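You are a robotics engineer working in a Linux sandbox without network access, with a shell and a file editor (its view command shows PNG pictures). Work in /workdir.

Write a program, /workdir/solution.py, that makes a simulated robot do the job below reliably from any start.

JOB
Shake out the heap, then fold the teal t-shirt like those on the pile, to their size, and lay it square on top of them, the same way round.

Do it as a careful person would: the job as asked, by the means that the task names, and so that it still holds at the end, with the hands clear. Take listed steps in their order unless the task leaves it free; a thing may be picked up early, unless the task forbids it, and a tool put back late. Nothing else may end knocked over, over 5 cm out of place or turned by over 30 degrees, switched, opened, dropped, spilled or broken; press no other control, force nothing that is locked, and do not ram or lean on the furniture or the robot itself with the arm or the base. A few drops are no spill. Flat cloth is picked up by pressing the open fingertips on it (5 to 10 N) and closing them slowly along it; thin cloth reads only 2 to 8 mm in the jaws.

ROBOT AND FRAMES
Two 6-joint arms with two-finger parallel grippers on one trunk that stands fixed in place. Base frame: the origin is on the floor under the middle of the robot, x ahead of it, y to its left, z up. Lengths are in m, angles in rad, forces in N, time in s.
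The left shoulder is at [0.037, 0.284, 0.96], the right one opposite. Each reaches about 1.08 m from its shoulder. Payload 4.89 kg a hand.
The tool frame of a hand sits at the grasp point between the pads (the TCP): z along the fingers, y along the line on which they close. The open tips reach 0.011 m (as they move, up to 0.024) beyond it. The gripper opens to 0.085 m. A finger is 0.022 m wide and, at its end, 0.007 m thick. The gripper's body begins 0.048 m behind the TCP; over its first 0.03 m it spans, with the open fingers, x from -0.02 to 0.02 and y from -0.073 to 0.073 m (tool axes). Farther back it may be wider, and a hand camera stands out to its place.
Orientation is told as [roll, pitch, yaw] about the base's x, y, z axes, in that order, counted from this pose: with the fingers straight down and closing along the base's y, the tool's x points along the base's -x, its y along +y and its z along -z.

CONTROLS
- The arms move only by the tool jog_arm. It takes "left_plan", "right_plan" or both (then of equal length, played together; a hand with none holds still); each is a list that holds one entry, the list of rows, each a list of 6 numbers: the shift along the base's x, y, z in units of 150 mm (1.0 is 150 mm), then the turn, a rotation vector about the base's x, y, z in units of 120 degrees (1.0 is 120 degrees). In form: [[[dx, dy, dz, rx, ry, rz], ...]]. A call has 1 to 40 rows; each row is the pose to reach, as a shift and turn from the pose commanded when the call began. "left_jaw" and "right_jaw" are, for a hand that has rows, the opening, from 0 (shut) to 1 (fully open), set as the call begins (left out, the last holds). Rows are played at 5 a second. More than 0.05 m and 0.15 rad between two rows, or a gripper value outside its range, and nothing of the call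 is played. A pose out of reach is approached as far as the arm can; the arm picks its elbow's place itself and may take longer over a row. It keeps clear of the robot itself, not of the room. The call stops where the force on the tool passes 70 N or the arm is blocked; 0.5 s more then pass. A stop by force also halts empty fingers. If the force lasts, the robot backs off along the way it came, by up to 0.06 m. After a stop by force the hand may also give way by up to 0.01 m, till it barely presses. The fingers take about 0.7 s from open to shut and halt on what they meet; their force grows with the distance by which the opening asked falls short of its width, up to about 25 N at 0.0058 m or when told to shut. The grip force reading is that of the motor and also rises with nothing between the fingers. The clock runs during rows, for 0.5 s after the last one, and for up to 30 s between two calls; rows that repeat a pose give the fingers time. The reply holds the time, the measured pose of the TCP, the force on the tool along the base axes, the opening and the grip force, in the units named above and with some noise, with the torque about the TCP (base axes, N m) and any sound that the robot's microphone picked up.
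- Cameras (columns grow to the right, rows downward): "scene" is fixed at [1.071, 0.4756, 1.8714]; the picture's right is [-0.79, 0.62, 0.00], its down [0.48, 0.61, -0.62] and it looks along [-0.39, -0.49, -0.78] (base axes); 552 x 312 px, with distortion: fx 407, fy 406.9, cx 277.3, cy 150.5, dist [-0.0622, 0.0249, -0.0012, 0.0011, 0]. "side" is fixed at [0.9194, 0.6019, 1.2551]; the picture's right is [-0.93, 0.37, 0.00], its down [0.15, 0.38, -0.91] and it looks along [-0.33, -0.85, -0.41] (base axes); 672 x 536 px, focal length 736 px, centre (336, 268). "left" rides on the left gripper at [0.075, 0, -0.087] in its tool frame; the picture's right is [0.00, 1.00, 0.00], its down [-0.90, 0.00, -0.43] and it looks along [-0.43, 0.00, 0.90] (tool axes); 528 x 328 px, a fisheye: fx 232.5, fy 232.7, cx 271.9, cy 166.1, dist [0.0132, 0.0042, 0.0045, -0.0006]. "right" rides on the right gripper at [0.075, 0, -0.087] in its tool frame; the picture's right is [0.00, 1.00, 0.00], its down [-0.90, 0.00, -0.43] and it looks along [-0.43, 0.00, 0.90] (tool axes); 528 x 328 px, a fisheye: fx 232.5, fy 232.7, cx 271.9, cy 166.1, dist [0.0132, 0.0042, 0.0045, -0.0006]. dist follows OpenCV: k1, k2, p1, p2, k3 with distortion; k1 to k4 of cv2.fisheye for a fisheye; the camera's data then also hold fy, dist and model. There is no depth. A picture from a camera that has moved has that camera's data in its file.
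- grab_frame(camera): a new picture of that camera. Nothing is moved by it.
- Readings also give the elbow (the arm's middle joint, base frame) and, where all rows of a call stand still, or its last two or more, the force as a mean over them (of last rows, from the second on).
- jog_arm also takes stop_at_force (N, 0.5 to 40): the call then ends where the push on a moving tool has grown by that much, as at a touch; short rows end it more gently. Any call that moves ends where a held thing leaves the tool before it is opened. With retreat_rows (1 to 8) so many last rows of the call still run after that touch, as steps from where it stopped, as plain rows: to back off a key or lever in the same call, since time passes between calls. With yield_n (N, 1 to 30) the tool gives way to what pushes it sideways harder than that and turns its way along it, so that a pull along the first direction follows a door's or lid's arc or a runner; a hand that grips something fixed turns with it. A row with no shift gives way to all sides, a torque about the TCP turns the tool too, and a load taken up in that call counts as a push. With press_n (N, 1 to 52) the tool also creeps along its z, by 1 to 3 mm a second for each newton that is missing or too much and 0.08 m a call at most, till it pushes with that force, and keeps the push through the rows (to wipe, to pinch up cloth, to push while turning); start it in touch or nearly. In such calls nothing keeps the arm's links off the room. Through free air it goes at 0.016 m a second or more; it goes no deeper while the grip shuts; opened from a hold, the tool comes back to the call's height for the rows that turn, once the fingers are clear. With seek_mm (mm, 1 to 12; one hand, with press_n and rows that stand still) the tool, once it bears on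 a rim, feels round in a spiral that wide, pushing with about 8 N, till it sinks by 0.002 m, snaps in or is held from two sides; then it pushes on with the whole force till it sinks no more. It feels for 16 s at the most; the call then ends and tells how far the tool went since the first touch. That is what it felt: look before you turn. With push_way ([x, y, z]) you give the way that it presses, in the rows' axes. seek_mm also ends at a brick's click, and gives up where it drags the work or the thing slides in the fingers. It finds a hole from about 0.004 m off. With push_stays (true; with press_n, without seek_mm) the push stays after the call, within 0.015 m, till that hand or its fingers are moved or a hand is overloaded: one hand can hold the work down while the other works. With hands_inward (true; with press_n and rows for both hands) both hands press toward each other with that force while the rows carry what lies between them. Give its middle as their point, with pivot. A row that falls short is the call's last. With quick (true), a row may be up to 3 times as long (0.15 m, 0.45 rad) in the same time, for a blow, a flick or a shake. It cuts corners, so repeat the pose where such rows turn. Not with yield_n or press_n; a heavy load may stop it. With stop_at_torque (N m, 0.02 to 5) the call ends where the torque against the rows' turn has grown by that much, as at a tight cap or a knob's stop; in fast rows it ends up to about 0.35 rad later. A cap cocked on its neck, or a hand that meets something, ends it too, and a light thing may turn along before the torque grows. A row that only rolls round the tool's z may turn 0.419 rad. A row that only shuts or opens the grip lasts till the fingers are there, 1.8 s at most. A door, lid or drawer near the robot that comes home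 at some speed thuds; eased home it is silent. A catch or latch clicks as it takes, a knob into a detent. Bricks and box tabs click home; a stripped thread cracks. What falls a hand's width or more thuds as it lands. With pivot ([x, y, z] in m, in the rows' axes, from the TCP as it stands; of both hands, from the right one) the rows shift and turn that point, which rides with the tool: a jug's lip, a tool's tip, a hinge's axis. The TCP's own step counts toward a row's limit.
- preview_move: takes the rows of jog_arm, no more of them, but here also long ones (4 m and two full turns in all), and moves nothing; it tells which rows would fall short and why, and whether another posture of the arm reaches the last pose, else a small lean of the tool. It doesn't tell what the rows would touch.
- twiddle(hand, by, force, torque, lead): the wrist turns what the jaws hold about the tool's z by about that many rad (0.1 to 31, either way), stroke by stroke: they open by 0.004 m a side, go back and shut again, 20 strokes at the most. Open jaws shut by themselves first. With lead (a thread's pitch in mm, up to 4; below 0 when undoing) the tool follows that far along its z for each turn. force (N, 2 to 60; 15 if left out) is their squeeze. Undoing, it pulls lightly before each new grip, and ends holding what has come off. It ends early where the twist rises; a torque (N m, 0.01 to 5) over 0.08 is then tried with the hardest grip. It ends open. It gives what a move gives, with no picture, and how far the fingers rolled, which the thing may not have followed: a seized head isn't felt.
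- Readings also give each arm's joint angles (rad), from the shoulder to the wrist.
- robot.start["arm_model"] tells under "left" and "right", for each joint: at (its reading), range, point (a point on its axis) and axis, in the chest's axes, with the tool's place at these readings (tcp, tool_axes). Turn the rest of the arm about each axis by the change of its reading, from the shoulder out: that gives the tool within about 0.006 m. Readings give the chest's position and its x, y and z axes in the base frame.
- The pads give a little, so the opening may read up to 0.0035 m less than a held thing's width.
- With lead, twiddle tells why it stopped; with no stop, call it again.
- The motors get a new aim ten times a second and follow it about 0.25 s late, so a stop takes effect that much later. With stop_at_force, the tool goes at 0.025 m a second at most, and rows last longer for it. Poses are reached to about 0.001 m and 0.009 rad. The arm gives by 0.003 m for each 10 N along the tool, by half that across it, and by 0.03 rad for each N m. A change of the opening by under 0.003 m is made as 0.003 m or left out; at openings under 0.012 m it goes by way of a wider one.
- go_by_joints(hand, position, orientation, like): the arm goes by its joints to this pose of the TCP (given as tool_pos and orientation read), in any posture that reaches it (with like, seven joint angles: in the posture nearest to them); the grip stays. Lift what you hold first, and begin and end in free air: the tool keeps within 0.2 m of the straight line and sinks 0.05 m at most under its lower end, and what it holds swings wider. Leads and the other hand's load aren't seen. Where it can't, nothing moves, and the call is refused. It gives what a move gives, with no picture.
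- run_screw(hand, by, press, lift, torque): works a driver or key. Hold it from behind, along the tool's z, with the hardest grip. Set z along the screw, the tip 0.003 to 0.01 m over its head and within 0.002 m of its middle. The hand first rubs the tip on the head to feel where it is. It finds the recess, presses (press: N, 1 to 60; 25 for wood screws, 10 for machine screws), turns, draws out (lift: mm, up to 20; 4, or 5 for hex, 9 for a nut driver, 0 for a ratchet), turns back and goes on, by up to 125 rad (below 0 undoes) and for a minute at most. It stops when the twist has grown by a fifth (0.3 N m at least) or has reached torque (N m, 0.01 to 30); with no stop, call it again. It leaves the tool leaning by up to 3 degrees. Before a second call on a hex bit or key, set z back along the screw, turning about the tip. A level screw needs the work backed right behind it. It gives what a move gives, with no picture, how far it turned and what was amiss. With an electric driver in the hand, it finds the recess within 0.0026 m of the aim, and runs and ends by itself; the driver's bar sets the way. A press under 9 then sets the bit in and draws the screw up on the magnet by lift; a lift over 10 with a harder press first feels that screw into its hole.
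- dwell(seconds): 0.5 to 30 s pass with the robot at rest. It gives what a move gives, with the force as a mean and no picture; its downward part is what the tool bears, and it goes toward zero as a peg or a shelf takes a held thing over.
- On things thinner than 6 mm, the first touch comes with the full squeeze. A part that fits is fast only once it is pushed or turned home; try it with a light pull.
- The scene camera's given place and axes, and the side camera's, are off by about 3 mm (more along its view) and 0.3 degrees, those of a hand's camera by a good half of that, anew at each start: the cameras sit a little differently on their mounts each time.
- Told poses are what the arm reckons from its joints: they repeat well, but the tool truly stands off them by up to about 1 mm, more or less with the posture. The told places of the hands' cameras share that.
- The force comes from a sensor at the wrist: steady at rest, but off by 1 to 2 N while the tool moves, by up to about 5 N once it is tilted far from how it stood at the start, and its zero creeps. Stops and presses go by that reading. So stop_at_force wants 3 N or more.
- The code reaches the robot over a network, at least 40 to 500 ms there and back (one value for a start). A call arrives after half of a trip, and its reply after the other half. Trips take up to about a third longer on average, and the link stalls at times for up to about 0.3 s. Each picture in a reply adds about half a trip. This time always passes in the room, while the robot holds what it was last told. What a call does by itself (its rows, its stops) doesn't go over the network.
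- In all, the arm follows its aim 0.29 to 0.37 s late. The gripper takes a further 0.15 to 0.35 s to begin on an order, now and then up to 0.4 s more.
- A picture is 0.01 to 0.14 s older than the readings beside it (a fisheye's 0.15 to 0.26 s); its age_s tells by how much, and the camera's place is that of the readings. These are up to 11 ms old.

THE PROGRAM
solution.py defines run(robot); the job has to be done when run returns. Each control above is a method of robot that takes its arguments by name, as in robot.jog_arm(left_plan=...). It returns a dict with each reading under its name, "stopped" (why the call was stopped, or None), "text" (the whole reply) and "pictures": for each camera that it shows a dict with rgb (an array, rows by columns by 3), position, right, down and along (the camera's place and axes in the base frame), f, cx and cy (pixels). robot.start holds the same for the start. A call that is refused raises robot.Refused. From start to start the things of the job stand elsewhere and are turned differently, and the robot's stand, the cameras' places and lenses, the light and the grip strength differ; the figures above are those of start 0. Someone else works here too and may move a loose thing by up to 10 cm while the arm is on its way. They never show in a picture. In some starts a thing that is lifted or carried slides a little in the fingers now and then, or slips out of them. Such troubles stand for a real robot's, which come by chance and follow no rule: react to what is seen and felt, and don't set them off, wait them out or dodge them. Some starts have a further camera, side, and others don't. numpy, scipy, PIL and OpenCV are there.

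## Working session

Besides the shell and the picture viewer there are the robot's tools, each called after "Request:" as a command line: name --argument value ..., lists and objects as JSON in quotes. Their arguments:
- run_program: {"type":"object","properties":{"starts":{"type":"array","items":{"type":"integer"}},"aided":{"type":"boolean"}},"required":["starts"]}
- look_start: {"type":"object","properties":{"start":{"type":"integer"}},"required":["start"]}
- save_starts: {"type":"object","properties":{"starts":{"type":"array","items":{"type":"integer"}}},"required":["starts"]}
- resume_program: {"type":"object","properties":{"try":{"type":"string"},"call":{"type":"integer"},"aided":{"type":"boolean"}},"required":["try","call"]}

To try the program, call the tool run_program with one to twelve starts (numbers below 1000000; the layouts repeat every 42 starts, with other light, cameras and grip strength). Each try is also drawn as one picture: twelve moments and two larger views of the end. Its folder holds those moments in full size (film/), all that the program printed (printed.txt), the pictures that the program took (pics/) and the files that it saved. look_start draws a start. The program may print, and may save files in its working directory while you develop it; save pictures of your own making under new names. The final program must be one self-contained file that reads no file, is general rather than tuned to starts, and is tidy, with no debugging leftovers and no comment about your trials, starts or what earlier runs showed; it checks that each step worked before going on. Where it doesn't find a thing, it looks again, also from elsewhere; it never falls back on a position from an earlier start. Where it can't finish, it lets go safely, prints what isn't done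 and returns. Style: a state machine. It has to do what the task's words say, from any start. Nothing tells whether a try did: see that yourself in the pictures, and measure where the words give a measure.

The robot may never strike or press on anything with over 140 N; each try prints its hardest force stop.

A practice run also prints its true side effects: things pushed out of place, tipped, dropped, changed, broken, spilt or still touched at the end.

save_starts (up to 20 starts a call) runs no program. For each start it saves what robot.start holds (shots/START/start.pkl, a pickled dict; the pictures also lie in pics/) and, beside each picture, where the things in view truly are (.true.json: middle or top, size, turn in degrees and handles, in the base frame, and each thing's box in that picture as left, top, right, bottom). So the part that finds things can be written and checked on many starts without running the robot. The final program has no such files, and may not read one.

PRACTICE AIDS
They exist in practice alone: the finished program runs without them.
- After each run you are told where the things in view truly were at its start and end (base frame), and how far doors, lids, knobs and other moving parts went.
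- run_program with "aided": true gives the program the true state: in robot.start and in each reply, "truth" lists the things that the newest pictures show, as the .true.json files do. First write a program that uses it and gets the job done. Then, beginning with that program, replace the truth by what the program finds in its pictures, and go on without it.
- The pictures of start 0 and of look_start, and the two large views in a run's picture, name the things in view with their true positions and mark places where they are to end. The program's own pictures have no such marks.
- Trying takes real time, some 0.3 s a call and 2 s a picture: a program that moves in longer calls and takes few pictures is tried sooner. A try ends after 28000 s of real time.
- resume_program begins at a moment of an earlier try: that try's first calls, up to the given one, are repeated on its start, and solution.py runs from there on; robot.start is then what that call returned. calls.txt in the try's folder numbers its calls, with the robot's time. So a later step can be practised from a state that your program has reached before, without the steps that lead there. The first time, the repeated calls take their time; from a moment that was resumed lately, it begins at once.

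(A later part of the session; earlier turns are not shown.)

```bash
cd /workdir; cat dev/eye.py
```

```text
from scipy.ndimage import binary_fill_holes, gaussian_filter1d, maximum_filter1d

CELL, STEP = 0.002, 0.003
GRID = np.stack(np.meshgrid(np.arange(0.5, 1.3, CELL), np.arange(-0.66, 0.7, CELL), indexing="ij"), -1)

# Half the outline of the flat t-shirt: distance from its middle line, distance down from the collar.
NECK_POINT, SLEEVE_TIP, HEM_CORNER = np.array([0.052, 0.0]), np.array([0.247, 0.098]), np.array([0.157, 0.43])
# Angles at the armpit and at the tip of a sleeve that lies open, and of one doubled along its length.
SLEEVE_ANGLES = ((0.78, 1.27), (1.1, 0.55))


def spaced(line, gap):
    """Evenly spaced points on a polyline and their right-hand normals."""
    line = np.array(line, float)
    run = np.r_[0, np.cumsum(np.linalg.norm(np.diff(line, axis=0), axis=1))]
    at = np.linspace(0, run[-1], max(3, int(run[-1] / gap)) + 1)
    points = np.c_[np.interp(at, run, line[:, 0]), np.interp(at, run, line[:, 1])]
    step = np.diff(points, axis=0)
    step /= np.linalg.norm(step, axis=1, keepdims=True)
    return (points[1:] + points[:-1]) / 2, np.c_[step[:, 1], -step[:, 0]]


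def swing(a, b):
    """Angle from one level direction to another."""
    return np.arctan2(a[..., 0] * b[..., 1] - a[..., 1] * b[..., 0], (a * b).sum(-1))


def largest(mask):
    mask = cv2.morphologyEx(mask.astype(np.uint8), cv2.MORPH_OPEN, np.ones((3, 3), np.uint8))
    count, labels, stats, _ = cv2.connectedComponentsWithStats(mask, connectivity=4)
    return labels == 1 + np.argmax(stats[1:, 4]) if count > 1 else mask > 0


def area(mask):
    return mask.sum() * CELL ** 2


class View:
    """A hand camera's picture laid out on a level plane, white-balanced on the table."""

    def __init__(self, picture, height):
        ray = np.dstack([GRID, np.full(GRID.shape[:2], height)]) - picture["position"]
        x, y, z = (ray @ np.array(picture[axis]) for axis in ("right", "down", "along"))
        off = np.hypot(x, y) + 1e-9
        angle = np.arctan2(off, z)
        scale = angle * np.polyval([*picture["dist"][::-1], 1], angle ** 2) / off
        u, v = picture["f"] * x * scale + picture["cx"], picture["fy"] * y * scale + picture["cy"]
        rows, columns = picture["rgb"].shape[:2]
        self.seen = (angle < 1.05) & (u > 1) & (u < columns - 2) & (v > 1) & (v < rows - 2)
        self.clear = self.seen & (y < 0.1 * z) & (angle < 0.85)
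        rgb = cv2.GaussianBlur(picture["rgb"].astype(np.float32), (0, 0), 0.7)
        rgb = cv2.remap(rgb, u.astype(np.float32), v.astype(np.float32), cv2.INTER_LINEAR)
        near = rgb[self.clear]
        pale = near[np.ptp(near, axis=1) < 0.3 * near.max(1)]
        self.rgb = rgb / np.maximum(np.median(pale if len(pale) > 100 else near, axis=0), 1)
        r, g, b = np.moveaxis(self.rgb, -1, 0)
        self.teal = self.seen & ((g - r) > 0.11 * (g + r + 0.1)) & (g > 0.75 * b) & (g > 0.08)
        self.coloured = self.seen & (np.ptp(self.rgb, axis=-1) > 0.27 * (self.rgb.max(-1) + 0.1))


def table_edge(views):
    """How far ahead the table begins: where its plain top ends toward the robot."""
    marks = sum((v.seen & ~v.teal & (v.coloured | (v.rgb.max(-1) < 0.45))).sum(1) for v in views)
    seen = sum((v.seen & ~v.teal).sum(1) for v in views)
    off = np.flatnonzero((marks > 0.45 * seen) & (seen > 50) & (GRID[:, 0, 0] < 0.75))
    return GRID[off[-1], 0, 0] if len(off) else None


def others(view, edge):
    """What lies on the table in another colour than the shirt's."""
    return view.coloured & (cv2.dilate(view.teal.astype(np.uint8), np.ones((5, 5))) == 0) & (GRID[..., 0] > edge + 0.005)


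class Outline:
    """The shirt's silhouette, as all the given views agree on it."""

    def __init__(self, views):
        teal = np.any([v.teal for v in views], 0) & ~np.any([v.clear & ~v.teal for v in views], 0)
        self.mask = binary_fill_holes(largest(teal))
        self.area = area(self.mask)
        if not self.found():
            return
        self.cells = GRID[self.mask]
        self.centre = self.cells.mean(0)
        self.print_area = area(self.mask & ~teal & np.any([v.clear & (v.rgb[..., 0] > 0.6) for v in views], 0))
        rim = max(cv2.findContours(self.mask.astype(np.uint8), cv2.RETR_EXTERNAL, cv2.CHAIN_APPROX_NONE)[0], key=len)[:, 0]
        rim = gaussian_filter1d(GRID[rim[:, 1], rim[:, 0]], 1.3, axis=0, mode="wrap")
        if cv2.contourArea(rim.astype(np.float32), True) < 0:
            rim = rim[::-1]
        self.points, self.normals = spaced(np.vstack([rim, rim[:1]]), STEP)
        before, after = self.points - np.roll(self.points, 7, 0), np.roll(self.points, -7, 0) - self.points
        self.bend = swing(before, after)
        self.outward = np.array([unit(unit(a) - unit(b)) for a, b in zip(before, after)])
        self.corners, self.notches = (np.flatnonzero((bend >= maximum_filter1d(bend, 13, mode="wrap")) & (bend > 0.5))
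                                      for bend in (self.bend, -self.bend))

    def found(self):
        return self.area > 0.008

    def tip(self, origin, allowed):
        """The allowed point of the outline farthest from a place, and the way it points."""
        reach = np.where(allowed, np.linalg.norm(self.points - origin, axis=1) + 0.012 * self.bend, -1)
        point = self.points[np.argmax(reach)]
        return point, unit(point - self.cells[np.linalg.norm(self.cells - point, axis=1) < 0.04].mean(0))

    def run(self, start, end, sense):
        """Length of the outline between two of its points, going round in one sense."""
        return (sense * (end - start)) % len(self.points) * STEP

    def flanks(self):
        """The flanks that the outline shows, the truest first, one for each armpit."""
        best = []
        for armpit in self.notches:
            tried = [Flank(self, tip, armpit, hem, sense) for sense in (1, -1)
                     for tip in self.corners if 0.06 < self.run(tip, armpit, sense) < 0.19
                     for hem in self.corners if 0.1 < self.run(armpit, hem, sense) < 0.4]
            best += sorted(tried, key=lambda flank: flank.misfit)[:1]
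        return sorted(best, key=lambda flank: flank.misfit)


class Flank:
    """One side of the shirt on its outline: sleeve tip, armpit and hem corner."""

    def __init__(self, outline, tip, armpit, hem, sense):
        self.tip, self.armpit, self.hem = outline.points[[tip, armpit, hem]]
        self.tip_way, self.hem_way = outline.outward[[tip, hem]]
        self.outline, self.sense = outline, sense
        self.top = (tip - sense * np.arange(135)) % len(outline.points)
        sleeve, side = self.armpit - self.tip, self.hem - self.armpit
        self.side = np.linalg.norm(side)
        angles = -sense * np.array([swing(sleeve, side), swing(outline.points[self.top[30]] - self.tip, sleeve)])
        self.misfit = np.linalg.norm([
            min(0, -outline.bend[armpit] - 1.35) / 0.45,
            min(0, outline.bend[tip] - 1.2) / 0.45,
            min(0, outline.bend[hem] - 1.25) / 0.4,
            (outline.run(tip, armpit, sense) - 0.127) / 0.027,
            (np.linalg.norm(sleeve) - 0.11) / 0.02,
            (self.side - 0.25) / 0.045,
            (self.side / outline.run(armpit, hem, sense) - 1) / 0.09,
            min(np.linalg.norm(angles - usual) for usual in SLEEVE_ANGLES) / 0.33])

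    def shoulder(self, steps):
        """The point so many steps up the shoulder from the sleeve's tip, and the way it points."""
        index = self.top[steps]
        return self.outline.points[index], unit(self.tip_way + steps / 5 * self.outline.normals[index])

    def collar(self):
        """Middle of the collar, a dip between two corners; None if it does not show."""
        bend, at = self.outline.bend[self.top], np.arange(62, 108)
        clear = np.minimum(bend[at - 18], 0.8) + np.minimum(bend[at + 18], 0.8) + 0.2 * (bend[at - 18] + bend[at + 18]) - bend[at]
        best = at[np.argmax(clear)]
        return self.outline.points[self.top[[best - 18, best + 18]]].mean(0) if clear.max() > 1.1 else None


def straight_edge(outline, normal):
    """The long straight stretch of the outline facing a given way: its normal, offset and length."""
    facing = outline.points[outline.normals @ normal > 0.85]
    if len(facing) < 10:
        return normal, (outline.points @ normal).max(), 0.0
    normals = np.array([way(heading(normal) + a) for a in np.linspace(-0.3, 0.3, 61)])
    depth = normals @ facing.T
    support = np.exp(-0.5 * ((depth[:, :, None] - depth[:, None]) / 0.005) ** 2).sum(2)
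    i, j = np.unravel_index(np.argmax(support), support.shape)
    return normals[i], depth[i, j], STEP * (abs(depth[i] - depth[i, j]) < 0.01).sum()


class Block:
    """A folded shirt as a rectangle; `ahead` points to its collar."""

    def __init__(self, outline, ahead):
        left, right = straight_edge(outline, across(ahead)), straight_edge(outline, -across(ahead))
        aside = unit(left[0] * left[2] - right[0] * right[2] + 1e-6 * across(ahead))
        self.ahead, self.aside = -across(aside), aside
        self.along, self.off = outline.cells @ self.ahead, outline.cells @ aside
        self.back, self.front = np.percentile(self.along, [0.3, 99.97])
        self.length = self.front - self.back
        slices = np.linspace(self.back + 0.03, self.front - 0.04, 9)
        self.sides = np.array([self.sides_at(s) for s in slices])
        self.right, self.left = np.median(self.sides, axis=0)
        self.width = self.left - self.right
        self.bulge = max(self.off.max() - self.left, self.right - self.off.min())
        self.fill = outline.area / max(self.length * self.width, 1e-6)

    def at(self, along, off):
        return along * self.ahead + off * self.aside

    def sides_at(self, along):
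        gap = abs(self.along - along)
        off = self.off[gap <= max(0.006, gap.min())]
        return off.min(), off.max()

    def back_at(self, off):
        gap = abs(self.off - off)
        return self.along[gap <= max(0.006, gap.min())].min()


class Pile:
    """The top shirt of the pile: its middle, the way its collar points, its size."""

    def __init__(self, view, edge):
        stack = largest(others(view, edge))
        self.found = area(stack) > 0.015
        if not self.found:
            return
        shade = view.rgb / (view.rgb.sum(-1, keepdims=True) + 0.05)
        depth = cv2.distanceTransform(binary_fill_holes(stack).astype(np.uint8), cv2.DIST_L2, 3)
        colour = np.median(shade[depth > 0.6 * depth.max()], axis=0)
        alike = np.linalg.norm(shade - colour, axis=-1) < 0.5 * np.linalg.norm(colour - 1 / 3)
        top = binary_fill_holes(largest(alike & stack))
        self.cells = GRID[top]
        self.whole = bool(view.clear[cv2.dilate(top.astype(np.uint8), np.ones((5, 5))) > 0].all())
        mean = self.cells.mean(0)
        turns = np.linspace(0, math.pi, 360, endpoint=False)
        depths = (self.cells[::3] - mean) @ np.array([np.cos(turns), np.sin(turns)])
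        sizes = np.ptp(np.percentile(depths, [1, 99], axis=0), axis=0)
        self.collar = way(turns[np.argmin(np.where(sizes > np.roll(sizes, 180), sizes * np.roll(sizes, 180), np.inf))])
        axes = np.array([self.collar, across(self.collar)])
        spans = np.percentile((self.cells - mean) @ axes.T, [0.05, 99.95], axis=0)
        self.length, self.width = spans[1] - spans[0] + 0.006
        self.centre = mean + spans.mean(0) @ axes
        light = np.log(view.rgb.sum(-1) + 0.05).astype(np.float32)
        seams = np.maximum(cv2.GaussianBlur(light, (0, 0), 4) - cv2.GaussianBlur(light, (0, 0), 1), 0)[top]
        along, aside = (self.cells - self.centre) @ self.collar, (self.cells - self.centre) @ across(self.collar)
        zone = (abs(aside) < 0.28 * self.width) & (abs(along) > 0.15 * self.length) & (abs(along) < 0.42 * self.length)
        self.contrast = np.log(np.mean(seams[zone & (along > 0)] ** 2) / np.mean(seams[zone & (along < 0)] ** 2))
        self.collar = self.collar * math.copysign(1, self.contrast)
```

```bash
cd /workdir; sed -n 1,420p dev/job.py
```

```text
HOLDING = 0.0012
TIME_LIMIT = 2400


class Setback(Exception):
    """A step went wrong; the shirt is put down and looked at again."""


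class GiveUp(Exception):
    """The job cannot be finished."""


def lifted_by(height, tension=0.15):
    """Reach that a dragged cloth loses when its end is held at this height."""
    return math.sqrt(height ** 2 + 2 * height * tension) - tension * math.acosh(1 + height / tension)


class Job:
    def __init__(self, robot):
        self.rig = Rig(robot)
        self.table = 0.75
        self.edge = None
        self.middle = 0.12
        self.pile, self.pile_top = None, None
        self.shirt = self.flank = self.crease = self.block = self.free_end = None
        self.held = set()
        self.shaken = False
        self.poor_hangs = 0
        self.setbacks = 0
        self.placings = 0

    # Moving and gripping

    def above(self, xy, height):
        return np.array([xy[0], xy[1], self.table + height])

    def check(self, arrived):
        if any(self.rig.width(h) < HOLDING for h in self.held):
            raise Setback("the shirt left the fingers")
        if not arrived:
            raise Setback("a hand stopped short")

    def move(self, goals, jaw=None, **options):
        self.check(self.rig.move(goals, jaw, **options))

    def risen(self, hand, height=0.1):
        tip = self.rig.tip[hand]
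        return self.above(tip, max(height, tip[2] - self.table)), None

    def feel(self, hand, xy, height):
        """Height of the surface under a place, by touch."""
        rig = self.rig
        R = rig.arm[hand].pinch_pose(self.above(xy, 0), [0, 1])[1]
        self.move({hand: [(self.above(xy, height), R)]}, {hand: 0})
        for _ in range(10):
            rig.stand([hand], 12, press_n=6)
            if rig.force(hand)[2] > 3.5:
                level = rig.tip[hand][2]
                self.move({hand: [(rig.tip[hand] + 0.08 * UP, None)]})
                return level + 0.0015
        raise GiveUp("no surface was felt under the hand")

    def pinch(self, places, opening, thickness=0.005, others=None):
        """Presses open fingertips on the cloth at each (place, turn) and closes them."""
        rig = self.rig
        goals = {h: [self.risen(h, thickness + 0.09), (self.above(xy, thickness + 0.08), R), (self.above(xy, thickness), R)]
                 for h, (xy, R) in places.items()}
        goals.update({h: [self.risen(h), pose, pose] for h, pose in (others or {}).items()})
        self.move(goals, {h: opening for h in places})
        rig.stand(places, 2 + round(thickness / 0.005), press_n=6)
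        rig.stand(places, 1, {h: 0 for h in places}, press_n=6)
        if any(rig.width(h) < HOLDING for h in places):
            self.let_go(places)
            raise Setback("a pinch closed on nothing")
        self.held |= set(places)

    def corner_grip(self, hand, corner, out):
        """Place and turn for pinching a corner that points a given way; None if out of reach."""
        xy = corner - V["inset"] * out
        pose = self.rig.arm[hand].pinch_pose(self.above(xy, 0), out)
        return pose and (xy, pose[1])

    def let_go(self, hands, opening=0.045):
        self.held -= set(hands)
        self.rig.stand(hands, 1, {h: opening for h in hands})

    def shake(self, *strokes):
        rig = self.rig
        self.check(rig.play({h: [(rig.tip[h] + np.array(stroke) * k, rig.R[h]) for stroke in strokes for k in (1, 1, 0, 0)]
                             for h in self.held}, quick=True))
        self.shaken = True

    def parked(self, hand):
        return np.array([0.62, SIDE[hand] * 0.33 + self.middle / 2, self.table + 0.38]), upright()

    def fold_over(self, feet, toward, flaps, end_height, swing):
        """Carries each held flap over its foot on the crease and lets it fall on the other side."""
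        rig = self.rig
        goals = {}
        for h, foot in feet.items():
            flap = flaps[h]
            tilt = lean(-toward, swing) @ rig.R[h]
            goals[h] = [(self.above(foot - 0.55 * flap * toward, 0.66 * flap + 0.01), None),
                        (self.above(foot, 0.84 * flap + 0.008), None),
                        (self.above(foot + 0.55 * flap * toward, 0.6 * flap + 0.015), tilt),
                        (self.above(foot + (flap - 0.4 * end_height) * toward, end_height), tilt)]
        self.move(goals, step=0.033)
        self.let_go(list(feet))

    # Looking

    def viewpoint(self, x, y):
        return np.array([x, y, self.table + 0.46]), lean([1, 0], 0.15) @ upright()

    def views(self, places, height):
        self.move({h: [self.risen(h), self.viewpoint(*xy)] for h, xy in places.items()}, {h: 0.06 for h in places}, hold=1)
        return [View(self.rig.picture(h), height) for h in places]

    def look(self, height=0.005):
        """The shirt's outline, from the usual place or else from others."""
        for x, y in ((0.70, self.middle), (0.78, -0.17), (0.78, 0.3), (0.6, 0.05)):
            views = self.views({h: (x, y + SIDE[h] * 0.145) for h in HANDS}, self.table + height)
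            self.edge = self.edge or table_edge(views)
            self.shirt = Outline(views)
            if self.shirt.found() and self.edge:
                pile = largest(others(views[1], self.edge) & (GRID[..., 1] < 0.05))
                if area(pile) > 0.003:
                    self.middle = float(np.clip(GRID[pile][:, 1].max() + 0.275, 0.0, 0.2))
                return self.shirt
        raise GiveUp("the teal shirt is nowhere to be seen on the table")

    def find_pile(self):
        height = (self.pile_top or self.table + 0.04) - 0.005
        places = [self.pile.centre] if self.pile else []
        for place in places + [(0.86, -0.3), (1.0, -0.3), (0.86, 0.0), (0.86, 0.3)]:
            for _ in range(3):
                hand = "right" if place[1] < 0.1 else "left"
                pile = Pile(self.views({hand: (place[0] - 0.1, max(place[1], -0.33))}, height)[0], self.edge)
                if not pile.found:
                    break
                if pile.whole and np.linalg.norm(pile.centre - place) < 0.05:
                    self.pile = pile
                    return
                place = pile.centre
        raise GiveUp("the pile is nowhere to be seen")

    # States

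    def survey(self):
        """Finds the heap and the pile, and feels how high the table and the pile are."""
        heap = self.look(0.01)
        self.table = self.feel("left", (self.edge + 0.1, heap.cells[:, 1].max() + 0.15), 0.05)
        self.find_pile()
        self.pile_top = self.feel("right", self.pile.centre, 0.08)
        self.edge = None
        log("survey", self.table, self.pile_top, self.pile.centre, math.degrees(heading(self.pile.collar)), self.pile.length, self.pile.width, self.middle)
        return self.inspect

    def inspect(self):
        """Decides from the shirt's outline what it needs next."""
        shirt = self.look()
        flanks = [flank for flank in shirt.flanks() if flank.misfit < 3]
        log("inspect", self.middle, shirt.area, shirt.print_area * 1e4, np.array([[f.misfit, f.side] for f in flanks]).ravel())
        self.flank = flanks[0] if flanks else None
        if not self.shaken:
            return self.string_out
        flanks = sorted((f for f in flanks if f.misfit < 1.85 and f.side > 0.208), key=lambda f: f.armpit[0])
        if flanks and shirt.print_area < 1e-4:
            self.crease = self.first_crease(*flanks[:2]) if len(flanks) > 1 else self.second_crease(flanks[0])
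            if self.crease and self.side_grips(flanks[0]):
                self.flank = flanks[0]
                return self.fold_side
        for flank in flanks:
            if shirt.area > 0.078 and self.poor_hangs < 3 and self.side_grips(flank):
                self.flank = flank
                self.poor_hangs += 0.4 if flank.side > 0.232 else 1
                return self.hang_by_side
        return self.string_out

    def first_crease(self, near, far):
        """Where to fold the near side of a shirt that lies flat; None if it is not flat enough."""
        collar = near.collar()
        if collar is None or near.sense == far.sense:
            return None
        axis = collar - (near.hem + far.hem) / 2
        out = unit(across(axis) * np.sign(axis[1]))
        log("flat?", np.array([np.linalg.norm(axis), out[0], (near.hem - far.hem) @ out, (near.armpit - collar) @ out, (collar - far.armpit) @ out,
                               (near.tip - collar) @ out, (collar - far.tip) @ out]))
        flat = (min(near.side, far.side) > 0.228 and np.linalg.norm(axis) > 0.4 and out[0] < -0.9 and (near.hem - far.hem) @ out > 0.245
                and min((near.armpit - collar) @ out, (collar - far.armpit) @ out) > 0.143)
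        return (out, collar @ out + self.pile.width / 2, None) if flat else None

    def second_crease(self, flank):
        """Where to fold the open side of a shirt whose other side is folded in well; None if it is not."""
        collar = flank.collar()
        if collar is None:
            return None
        inward, first, length = straight_edge(self.shirt, np.array([np.sign(collar[0] - flank.armpit[0]), 0.0]))
        neck, armpit, hem = (first - p @ inward for p in (collar, flank.armpit, flank.hem))
        size, width = np.ptp(self.shirt.cells @ across(inward)), self.pile.width
        log("half folded? len neck armpit hem size", np.array([length, neck, armpit, hem, size]))
        good = (length > 0.33 and 0.41 < size < 0.47 and flank.side > 0.228 and abs(neck - width / 2) < 0.018
                and armpit - neck > 0.143 and hem - width > 0.025)
        return (-inward, np.clip(2 * neck, width - 0.004, width + 0.008) - first, collar) if good else None

    def lay_line(self):
        """Shakes the shirt in the left hand and draws it out along the table; its outline, still held."""
        rig = self.rig
        start = np.array([self.edge + 0.19, max(0.0, self.middle - 0.09)])
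        end = start + [0.02, 0.52]
        watch = self.viewpoint(self.edge + 0.1, start[1] - 0.03)
        for _ in range(3):
            self.move({"left": [self.risen("left", 0.15), (self.above(start, 0.6), upright())], "right": [self.parked("right")] * 2})
            self.shake([0, 0, -0.11], [0, 0, -0.11])
            self.move({"left": [(self.above(start, 0.47), None), (self.above(start + [0.01, 0.19], 0.29), upright()),
                                (self.above(start + [0.02, 0.38], 0.13), None), (self.above(end, 0.05), None)],
                       "right": [(None, None), (None, None), (None, None), watch]}, {"right": 0.06}, step=0.04, hold=1)
            line = Outline([View(rig.picture("right"), self.table + 0.005)])
            if line.found() and area(line.mask & (GRID[..., 0] < self.edge)) < 0.002:
                return line
        raise Setback("the shirt does not come to lie behind the hand")

    def string_out(self):
        """Shakes the shirt by one tip after another, till it trails a far corner."""
        rig, shirt = self.rig, self.shirt
        self.poor_hangs = 0
        allowed = (shirt.points[:, 0] > self.edge + 0.002) & (np.linalg.norm(shirt.points - rig.arm["left"].base[:2], axis=1) < 0.99)
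        if not allowed.any() or shirt.centre[1] < self.middle - 0.27:
            return self.fetch
        if self.shaken and self.flank:
            sleeve = allowed & (np.linalg.norm(shirt.points - self.flank.tip, axis=1) < 0.03)
            allowed = sleeve if sleeve.any() else allowed
        tip, out = shirt.tip(shirt.centre, allowed)
        if not self.shaken:
            tip = tip - 0.012 * out * (1 + self.setbacks)
        for enough in (0.398, 0.38, 0.35, 0.3):
            grip = self.corner_grip("left", tip, out)
            if not grip:
                raise Setback("the shirt's tip is out of reach")
            self.pinch({"left": grip}, V["w"], 0.005 if self.shaken else 0.02, {"right": self.parked("right")})
            line = self.lay_line()
            hand = rig.tip["left"][:2]
            tip, out = line.tip(hand, (line.points[:, 1] < hand[1] - 0.08) & (line.points[:, 0] > self.edge + 0.01))
            log("line", tip, out, np.linalg.norm(tip - hand))
            self.free_end = self.corner_grip("right", tip, out)
            if self.free_end and np.linalg.norm(tip - hand) > enough:
                return self.spread
            self.let_go(["left"])
        raise Setback("the shirt stays bunched")

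    def fetch(self):
        """Brings the shirt from the right of the table to the place of work."""
        shirt = self.shirt
        tip, out = shirt.tip(self.rig.arm["left"].base[:2] + [0.7, -2.0], shirt.points[:, 0] > self.edge + 0.015)
        xy = (shirt.centre + tip) / 2
        on_pile = np.linalg.norm(self.pile.cells - xy, axis=1).min() < 0.03
        pose = self.rig.arm["right"].pinch_pose(self.above(xy, 0), [0, 1])
        if not pose:
            raise GiveUp("the shirt lies out of reach")
        self.pinch({"right": (xy, pose[1])}, 0.05, 0.03 + on_pile * (self.pile_top - self.table), {"left": self.parked("left")})
        return self.put_down

    def hang(self, aims):
        """Lifts the shirt by both hands in front of the table, draws it out toward the aims and shakes it."""
        rig = self.rig
        line, span = rig.tip["left"] - rig.tip["right"], aims["left"] - aims["right"]
        spin = (heading(span) - heading(line) + math.pi) % math.tau - math.pi
        centre, share = (aims["left"] + aims["right"]) / 2, min(1, (np.linalg.norm(line) - 0.005) / np.linalg.norm(span))
        self.move({h: [(rig.tip[h] + [-0.02, 0, 0.12], None),
                       (centre + SIDE[h] * share * span / 2, upright(np.clip(heading(-rig.R[h][:2, 0]) + spin, -2.2, 2.2)))] for h in HANDS})
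        if share < 0.98:
            taut = not rig.move({h: [(aims[h], None)] for h in HANDS}, step=0.004, stop_at_force=3)
            self.check(True)
            if taut:
                self.move({h: [(rig.tip[h] - SIDE[h] * 0.006 * unit(span), None)] for h in HANDS})
        self.shake(*V["shake"])
        log("hung", np.linalg.norm(line), np.linalg.norm(rig.tip["left"] - rig.tip["right"]))

    def spread(self):
        """Holds the shirt by two opposite corners and drags it onto the table, which bares a sleeve."""
        rig = self.rig
        self.pinch({"right": self.free_end}, V["w"])
        reach = min(0.53, np.linalg.norm(rig.tip["left"] - rig.tip["right"]) + 0.06)
        self.hang({h: self.above([self.edge - 0.1, self.middle + 0.04 + SIDE[h] * reach / 2], 0.36) for h in HANDS})
        y = {h: rig.tip[h][1] for h in HANDS}
        self.move({h: [(self.above([self.edge - 0.08, y[h]], 0.1), None), (self.above([self.edge + 0.33, y[h]], 0.05), None),
                       (self.above([self.edge + 0.36, y[h]], 0.025), None)] for h in HANDS})
        self.let_go(HANDS)
        return self.inspect

    def side_grips(self, flank):
        """Grips on a flank's sleeve and hem corner: the sleeve's hand, the grips, the sleeve grip's place in the pattern."""
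        sleeve_hand, hem_hand = HANDS if flank.tip[1] > flank.hem[1] else HANDS[::-1]
        hem_grip = flank.hem[0] > self.edge - 0.005 and self.corner_grip(hem_hand, flank.hem, flank.hem_way)
        for steps in range(30 if hem_grip else 0):
            corner, out = flank.shoulder(steps)
            sleeve_grip = corner[0] > self.edge - 0.002 and self.corner_grip(sleeve_hand, corner, out)
            if sleeve_grip:
                return sleeve_hand, {sleeve_hand: sleeve_grip, hem_hand: hem_grip}, SLEEVE_TIP + steps * STEP * unit(NECK_POINT - SLEEVE_TIP)
        return None

    def hang_by_side(self):
        """Shakes the shirt by one side and drags it flat onto the table, that side first."""
        rig = self.rig
        sleeve_hand, grips, spot = self.side_grips(self.flank)
        hem_hand = HANDS[sleeve_hand == "left"]
        off = {sleeve_hand: spot[0] - 0.026, hem_hand: HEM_CORNER[0] - 0.013}
        y = {sleeve_hand: self.middle + SIDE[sleeve_hand] * (0.212 - spot[1]), hem_hand: self.middle - SIDE[sleeve_hand] * 0.21}
        self.pinch(grips, V["w"])
        self.hang({h: self.above([self.edge - 0.1, y[h]], 0.2 + off[h]) for h in HANDS})
        y = {h: rig.tip[h][1] for h in HANDS}
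        centre = min(self.edge + V["centre"], *(rig.arm[h].farthest(y[h], self.table + 0.05) - off[h] for h in HANDS))
        ends = {h: rig.arm[h].skimming(self.above([centre + off[h], y[h]], 0.015), rig.R[h]) for h in HANDS}
        for h in HANDS:
            ends[h][0] -= lifted_by(ends[h][2] - self.table)
        self.move({h: [(self.above([self.edge - 0.24 + off[h], y[h]], 0.09), None), (ends[h] + [-0.07, 0, 0.015], None), (ends[h], None)] for h in HANDS})
        log("flat lay", centre, sleeve_hand, spot, ends["left"], ends["right"])
        if V["blind"] and self.shirt.print_area > 1e-4:
            flaps = {sleeve_hand: off[sleeve_hand] - 0.086, hem_hand: 0.04}
            self.fold_over({h: np.array([centre + off[h] - flaps[h], y[h]]) for h in HANDS}, np.array([-1.0, 0]), flaps, 0.026, 0.0)
            return self.inspect
        self.let_go(HANDS)
        return self.inspect

    def fold_side(self):
        """Folds one side in; the near side is first drawn to the table's edge, to bring the far one within reach."""
        rig = self.rig
        out, crease, collar = self.crease
        sleeve_hand, grips, _ = self.side_grips(self.flank)
        flaps = {h: max(V["minflap"], xy @ out - crease - (V["as"] if h == sleeve_hand else V["ah"])) for h, (xy, _) in grips.items()}
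        feet = {h: xy - flaps[h] * out for h, (xy, _) in grips.items()}
        log("fold_side", out, sleeve_hand, flaps["left"], flaps["right"])
        self.pinch(grips, V["w"])
        if out[0] < 0:
            along = self.shirt.cells @ across(-out)
            feet = {h: np.array([self.edge + 0.03, self.middle + feet[h] @ across(-out) - (along.min() + along.max()) / 2]) for h in HANDS}
            out = np.array([-1.0, 0])
            self.move({h: [(rig.tip[h] + [-0.01, 0, 0.018], None), (self.above(feet[h] + flaps[h] * out, 0.02), None)] for h in HANDS}, step=0.035)
        self.fold_over(feet, -out, flaps, 0.032, V["swing"])
        if collar is None:
            return self.inspect
        self.block = strip = Block(self.look(0.008), np.array([0, SIDE[sleeve_hand]]))
        log("strip", strip.length, strip.width, strip.bulge, strip.fill, np.ptp(strip.sides, axis=1))
        if abs(strip.width - self.pile.width) > 0.02 or strip.bulge > 0.025 or strip.length < 0.4:
            raise Setback("the side folds are uneven")
        return self.fold_in_half

    def fold_in_half(self):
        """Lays the hem up to the collar."""
        strip = self.block
        near, far = sorted((1, -1), key=lambda s: s * strip.aside[0])
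        crease = strip.front - self.pile.length - 0.008
        grips, feet, flaps = {}, {}, {}
        for hand, s in (("left", far), ("right", near)):
            side = strip.left if s > 0 else strip.right
            along = strip.back_at(side - 0.03 * s) + 0.008
            off = strip.sides_at(along + 0.012)[s > 0] - s * 0.022
            grips[hand] = (strip.at(along, off), lean([1, 0], 0.5 * (hand == "right")) @ lean([0, -SIDE[hand]], 0.1) @ upright())
            feet[hand], flaps[hand] = strip.at(crease, side - s * 0.022), crease - along - 0.01
        self.pinch(grips, 0.045, 0.008)
        self.fold_over(feet, strip.ahead, flaps, 0.045, 0.0)
        self.move({h: [(self.rig.tip[h] + [0, 0, 0.04], None), (self.rig.tip[h] + [0, SIDE[h] * 0.09, 0.11], None)] for h in HANDS})
        self.block = packet = Block(self.look(0.015), strip.ahead)
        log("packet", packet.length, packet.width, packet.bulge, packet.fill, np.ptp(packet.sides, axis=1))
        if abs(packet.length - self.pile.length) > 0.03 or abs(packet.width - self.pile.width) > 0.025 or packet.bulge > 0.025:
            raise Setback("the last fold is uneven")
        self.placings = 0
        return self.place

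    def laying_turn(self, hanging, pitch, tip):
        """The right hand's turn over the pile: pitched toward the collar, rolled clear of the wall."""
        collar = self.pile.collar
        for roll in np.arange(0, 0.9, 0.03):
            R = lean(collar, pitch) @ lean(-across(collar), roll) @ hanging
            if self.rig.arm["right"].joints(tip, R[:, 2])[1][:, 1].min() > WALL_SIDE:
                break
        return R, roll

    def place(self):
        """Lifts the packet by its fold and draws it onto the pile, front up."""
        rig, packet = self.rig, self.block
        first = self.placings == 0
        self.placings += 1
        if first:
            self.move({"left": [self.parked("left")]})
            self.find_pile()
        top = self.pile_top - self.table
        off = np.mean(packet.sides[:3])
        xy = packet.at(packet.back_at(off) + V["deep"], off)
        front = -packet.ahead if first else packet.ahead
        roll = self.laying_turn(upright(), V["pitch"], self.above(self.pile.centre - 0.14 * self.pile.collar, top))[1]
        yaw = heading(packet.aside * np.sign(packet.aside[0] if first else 1))
        self.pinch({"right": (xy, lean(-across(front), roll) @ upright(yaw))}, V["pw"], 0.012 if first else top + 0.015)
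        grip, lying = rig.R["right"], packet.length - V["gather"]

        def pose(back, height, pitch):
            collar = self.pile.collar
            tip = self.above(self.pile.centre + (packet.length / 2 - back) * collar, top + height)
            return tip, self.laying_turn(turn(UP, heading(collar) - heading(front)) @ grip, pitch, tip)[0]

        beyond = 0.04
        while pose(-beyond, lying, 0)[0][0] > rig.arm["right"].farthest(pose(-beyond, 0, 0)[0][1], self.pile_top + lying) and beyond > -0.06:
            beyond -= 0.01
        path = [(self.above(xy + share * lying * packet.ahead, (not first) * top + height), None)
                for share, height in ((0.15, 0.4 * lying), (0.5, 0.8 * lying), (0.75, lying + 0.05))]
        self.move({"right": path + [pose(-beyond, lying + 0.06, 0.3)]}, step=0.035)
        self.watch_pile()
        rig.picture("side", "over") if V["side"] else None
        self.move({"right": [pose(-beyond, lying + 0.005, 0.3), pose(0.3 * lying, 0.77 * lying, 0.5 * V["pitch"]),
                             pose(0.65 * lying, 0.45 * lying, 0.8 * V["pitch"]), pose(lying, 0.025, V["pitch"])]}, step=0.025, hold=1)
        rig.picture("side", "laid") if V["side"] else None
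        self.let_go(["right"], 0.03)
        self.move({"right": [pose(lying + 0.04, 0.035, V["pitch"]), pose(lying + 0.05, 0.13, V["pitch"])], "left": [self.parked("left")] * 2})
        return self.verify

    def watch_pile(self):
        """Looks with the free hand whether the pile still lies where it was seen."""
        known = self.pile
        pile = Pile(self.views({"left": (0.62, known.centre[1] + 0.36)}, self.pile_top - 0.005)[0], self.edge)
        log("watch", pile.found and (pile.centre - known.centre, pile.length, pile.width, heading(pile.collar) - heading(known.collar)))
```

```bash
cd /workdir; sed -n 420,470p dev/job.py; cat dev/dbg.py; cat dev/stages.py; cat dev/sum.sh; ls runs | tail -15; ls runs/009_start12; head -c 1500 runs/009_start12/calls.txt
```

```text
        log("watch", pile.found and (pile.centre - known.centre, pile.length, pile.width, heading(pile.collar) - heading(known.collar)))
        if pile.found and abs(pile.length - known.length) < 0.025 and abs(pile.width - known.width) < 0.025:
            if np.linalg.norm(pile.centre - known.centre) > 0.02 or pile.collar @ known.collar < math.cos(0.12):
                known.centre, known.collar, known.cells = pile.centre, pile.collar, pile.cells

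    def verify(self):
        pile = self.pile
        shirt = Outline(self.views({"right": (pile.centre[0] - 0.08, max(pile.centre[1], -0.33))}, self.pile_top + 0.012))
        rig = self.rig
        rig.picture("side", "end") if V["side"] else None
        if not shirt.found():
            raise Setback("the shirt is not on the pile")
        axes = np.array([pile.collar, across(pile.collar)])
        spans = np.percentile((shirt.cells - pile.centre) @ axes.T, [0.05, 99.95], axis=0)
        errors = spans * [[-1], [1]] - np.array([pile.length, pile.width]) / 2
        self.block = packet = Block(shirt, pile.collar)
        log("placed", errors.ravel(), packet.length, packet.width, packet.bulge, packet.fill, heading(packet.ahead) - heading(pile.collar), shirt.print_area)
        return self.place if self.placings < V["placings"] else None

    def put_down(self):
        """Lays down whatever is still held, on the place of work, and opens the hands."""
        rig = self.rig
        self.held = {h for h in self.held if rig.width(h) >= HOLDING}
        if len(self.held) == 1:
            hand, = self.held
            other = HANDS[hand == "left"]
            start = np.array([self.edge + 0.2, self.middle - SIDE[hand] * 0.06])
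            self.move({hand: [self.risen(hand, 0.5), (self.above(start, 0.5), upright()), (self.above(start + [0, SIDE[hand] * 0.17], 0.06), None)],
                       other: [self.risen(other), self.parked(other), (None, None)]}, {other: 0.045})
        elif self.held:
            shift = self.edge + 0.3 - max(rig.tip[h][0] for h in HANDS)
            self.move({h: [self.risen(h), (self.above(rig.tip[h][:2] + [shift, 0], 0.05), None)] for h in HANDS})
        self.let_go(HANDS)
        return self.inspect

    def run(self):
        state = self.survey
        while state:
            try:
                if self.rig.last["t"] > TIME_LIMIT:
                    raise GiveUp("time ran out")
                self.rig.tag = state.__name__
                log("STATE", state.__name__, self.rig.last["t"])
                state = state()
            except Setback as setback:
                log("SETBACK", setback)
                self.setbacks += 1
                if self.setbacks > 12:
                    raise GiveUp(setback)
                state = self.put_down
import pickle, time, traceback
_T0=time.time(); _LOG=open('log.txt','w')
def log(*a):
    with np.printoptions(precision=3,suppress=True): print(*[round(float(x),3) if isinstance(x,float) else x for x in a],file=_LOG,flush=True)
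_N=[0,0]
def _trace(self,rows,args,astray):
    _N[1]+=1; r=self.last
    log(f"  #{_N[1]} t={r['t']:.1f} real={time.time()-_T0:.0f} n={len(args[next(iter(rows))+'_plan'][0])}",*[k for k in args if k[-4:] not in('plan',)],*[f"{h[0]}:{np.round(self.measured(h)[0],3)} w={r[h+'_grip_width']*1000:.1f} F={r[h+'_contact_force']}" for h in rows],('ASTRAY',astray,[self.tip[h] for h in astray]) if astray else '',('STOP '+r['stopped'][:90]) if r['stopped'] else '')
    if time.time()-_T0>_LIMIT: raise TimeoutError('real time')
_LIMIT=3000
Rig.trace=_trace
def _picture(self,camera,tag=''):
    r=self.robot.grab_frame(camera=camera); pic=r['pictures'][camera]; _N[0]+=1; _N[1]+=1
    pickle.dump(dict(pic,truth=r.get('truth'),tips={h:self.measured(h) for h in HANDS},t=self.last['t']),open(f"snap_{_N[0]:03d}_{camera}_{tag or getattr(self,'tag','')}.pkl",'wb'))
    for x in r.get('truth') or []:
        if 'teal' in x['name']: self.truth=x; log('  snap',_N[0],camera,tag,x['own_corners'],x['neck'],x['lies_open'],x['top_z']); break
    else: log('  snap',_N[0],camera,tag or getattr(self,'tag',''))
    for x in r.get('truth') or []:
        if 'orange' in x['name']: self.pile=x
    return pic
Rig.picture=_picture
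exec(open('dev/tv.py').read())
def logv(d,key): return [l for l in open(d+'/log.txt') if l.startswith(key)]
def truth(P): 
    t=[t for t in P.get('truth') or [] if 'teal' in t['name']]; return t[0] if t else {}
def lab(im,P,txt=''):
    t=truth(P); cv2.putText(im,(f"z{t['top_z']:.3f} o{t['lies_open']} " if t else '')+txt,(3,im.shape[0]-5),0,0.45,(0,0,200),1); return im
def pilepose(d):
    v=[float(x) for x in re.findall(r'-?\d+\.?\d*',logv(d,'survey')[0])]; return np.array(v[2:4]),math.radians(v[4]),v[5],v[6]
def endview(f,d,res=0.001):
    c,a,l,w=pilepose(d); P=L(f); im,px=draw(f,(c[0]+0.16,c[0]-0.16,c[1]-0.14,c[1]+0.14),res,0.80)
    box=[px(c+way(a)*l/2*i+across(way(a))*w/2*j) for i,j in ((1,1),(1,-1),(-1,-1),(-1,1))]
    cv2.polylines(im,[np.int32(box)],True,(255,255,0),1); return lab(im,P)
def row(d):
    fs=sorted(glob.glob(d+'/snap_*')); g=lambda p:[f for f in fs if p in f]
    ims=[]
    for f in g('left_inspect')[-2:]+g('left_fold_side')[-1:]+g('left_fold_in')[-1:]:
        t=truth(L(f)); y=t['centre'][1] if t else 0.08; wide=0.26 if 'fold_in' not in f else 0.17
        x1,res=(1.12,0.0017) if 'inspect' in f else (0.93,0.0011)
        ims.append(lab(draw(f,(x1,x1-320*res,y-wide,y+wide),res,0.75)[0],L(f)))
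    for f in g('right_verify')[:2]: ims.append(endview(f,d))
    return np.hstack([cv2.copyMakeBorder(i[:320],0,max(0,320-i.shape[0]),0,2,0) for i in ims])
if __name__=='__main__':
    rows=[row(f'runs/{sys.argv[1]}_start{i}') for i in sys.argv[2].split(',')]; W=max(r.shape[1] for r in rows)
    save(sys.argv[3],np.vstack([cv2.copyMakeBorder(r,0,0,0,W-r.shape[1],0) for r in rows]))
for d in $(ls -dv runs/$1_*); do echo "== ${d#runs/} $(grep '^  #' $d/log.txt | tail -1 | cut -d' ' -f3-5) stops=$(grep -c STOP $d/log.txt) astray=$(grep -c ASTRAY $d/log.txt)"; grep -E '^(STATE|SETBACK|[A-Za-z]*(Error|Up))' $d/log.txt | sed 's/STATE //;s/\.[0-9]*$//;s/SETBACK /!/' | grep -v '^inspect' | tr '\n' ';' | sed 's/string_out/SO/g;s/hang_by_side/HS/g;s/spread/SP/g;s/fold_near_side/NEAR/g;s/fold_in_half/HALF/g;s/put_down/PD/g'; echo; done
008_start7
008_start8
008_start9
009_start12
009_start13
009_start14
009_start15
009_start16
009_start17
009_start18
009_start19
009_start20
009_start21
009_start22
009_start23
calls.txt
film
film.png
log.txt
pics
printed.txt
snap_001_left_survey.pkl
snap_002_right_survey.pkl
snap_003_right_survey.pkl
snap_004_right_survey.pkl
snap_005_left_inspect.pkl
snap_006_right_inspect.pkl
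snap_007_right_string_out.pkl
snap_008_right_string_out.pkl
snap_009_left_inspect.pkl
snap_010_right_inspect.pkl
snap_011_left_inspect.pkl
snap_012_right_inspect.pkl
snap_013_left_inspect.pkl
snap_014_right_inspect.pkl
snap_015_left_fold_side.pkl
snap_016_right_fold_side.pkl
snap_017_left_fold_in_half.pkl
snap_018_right_fold_in_half.pkl
snap_019_right_place.pkl
snap_020_left_place.pkl
snap_021_side_over.pkl
snap_022_side_laid.pkl
snap_023_right_verify.pkl
snap_024_side_end.pkl
snap_025_left_place.pkl
snap_026_side_over.pkl
snap_027_side_laid.pkl
snap_028_right_verify.pkl
snap_029_side_end.pkl
solution.py
1 2.7 s jog_arm
2 2.9 s grab_frame
3 3.1 s grab_frame
4 5.9 s jog_arm
5 9.0 s jog_arm
6 12.2 s jog_arm
7 15.3 s jog_arm
8 16.5 s jog_arm
9 18.7 s jog_arm
10 18.8 s grab_frame
11 20.3 s jog_arm
12 20.5 s grab_frame
13 23.2 s jog_arm
14 26.4 s jog_arm
15 29.5 s jog_arm
16 30.7 s jog_arm
17 34.0 s jog_arm
18 34.2 s grab_frame
19 34.4 s grab_frame
20 38.2 s jog_arm
21 40.1 s jog_arm
22 43.5 s jog_arm
23 47.0 s jog_arm
24 49.7 s jog_arm
25 55.9 s jog_arm
26 56.0 s grab_frame
27 58.3 s jog_arm
28 61.4 s jog_arm
29 62.8 s jog_arm
30 64.5 s jog_arm
31 68.3 s jog_arm
32 71.0 s jog_arm
33 77.0 s jog_arm
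34 77.1 s grab_frame
35 80.2 s jog_arm
36 81.6 s jog_arm
37 83.2 s jog_arm
38 86.6 s jog_arm
39 88.5 s jog_arm
40 90.9 s jog_arm
41 95.1 s jog_arm
42 97.3 s jog_arm
43 100.9 s jog_arm
44 101.0 s grab_frame
45 101.3 s grab_frame
46 104.6 s jog_arm
47 105.9 s jog_arm
48 108.3 s jog_arm
49 112.1 s jog_arm
50 113.5 s jog_arm
51 116.0 s jog_arm
52 120.9 s jog_arm
53 122.5 s jog_arm
54 126.8 s jog_arm
55 127.0 s grab_frame
56 127.2 s grab_frame
57 131.3 s jog_arm
58 132.6 s jog_arm
59 134.4 s jog_arm
60 136.2 s jog_arm
61 139.5 s jog_arm
62 141.7 s jog_arm
63 146.0 s jog_arm
64 146.1 s grab_frame
65 146.4 s grab_frame
66 149.8 s jog_arm
67 151.2 s jog_arm
68 152.8 s jog_arm
69 156.4 s jog_arm
70 158.6 s jog_arm
71 162.1 s jog_arm
72 162.2 s grab_frame
73 162.4 s grab_frame
74 166.3 s jog_arm
75 167.9 s jog_arm
76 169.6 s jog_arm
77 173.8 s jog_arm
78 176.0 s jog_arm
79 177.6 s jog_arm
80 180.
```

```bash
cd /workdir; python3 dev/stages.py 009 12,13,16,17,20,21 view/t.png
```

```text
(no output)
```

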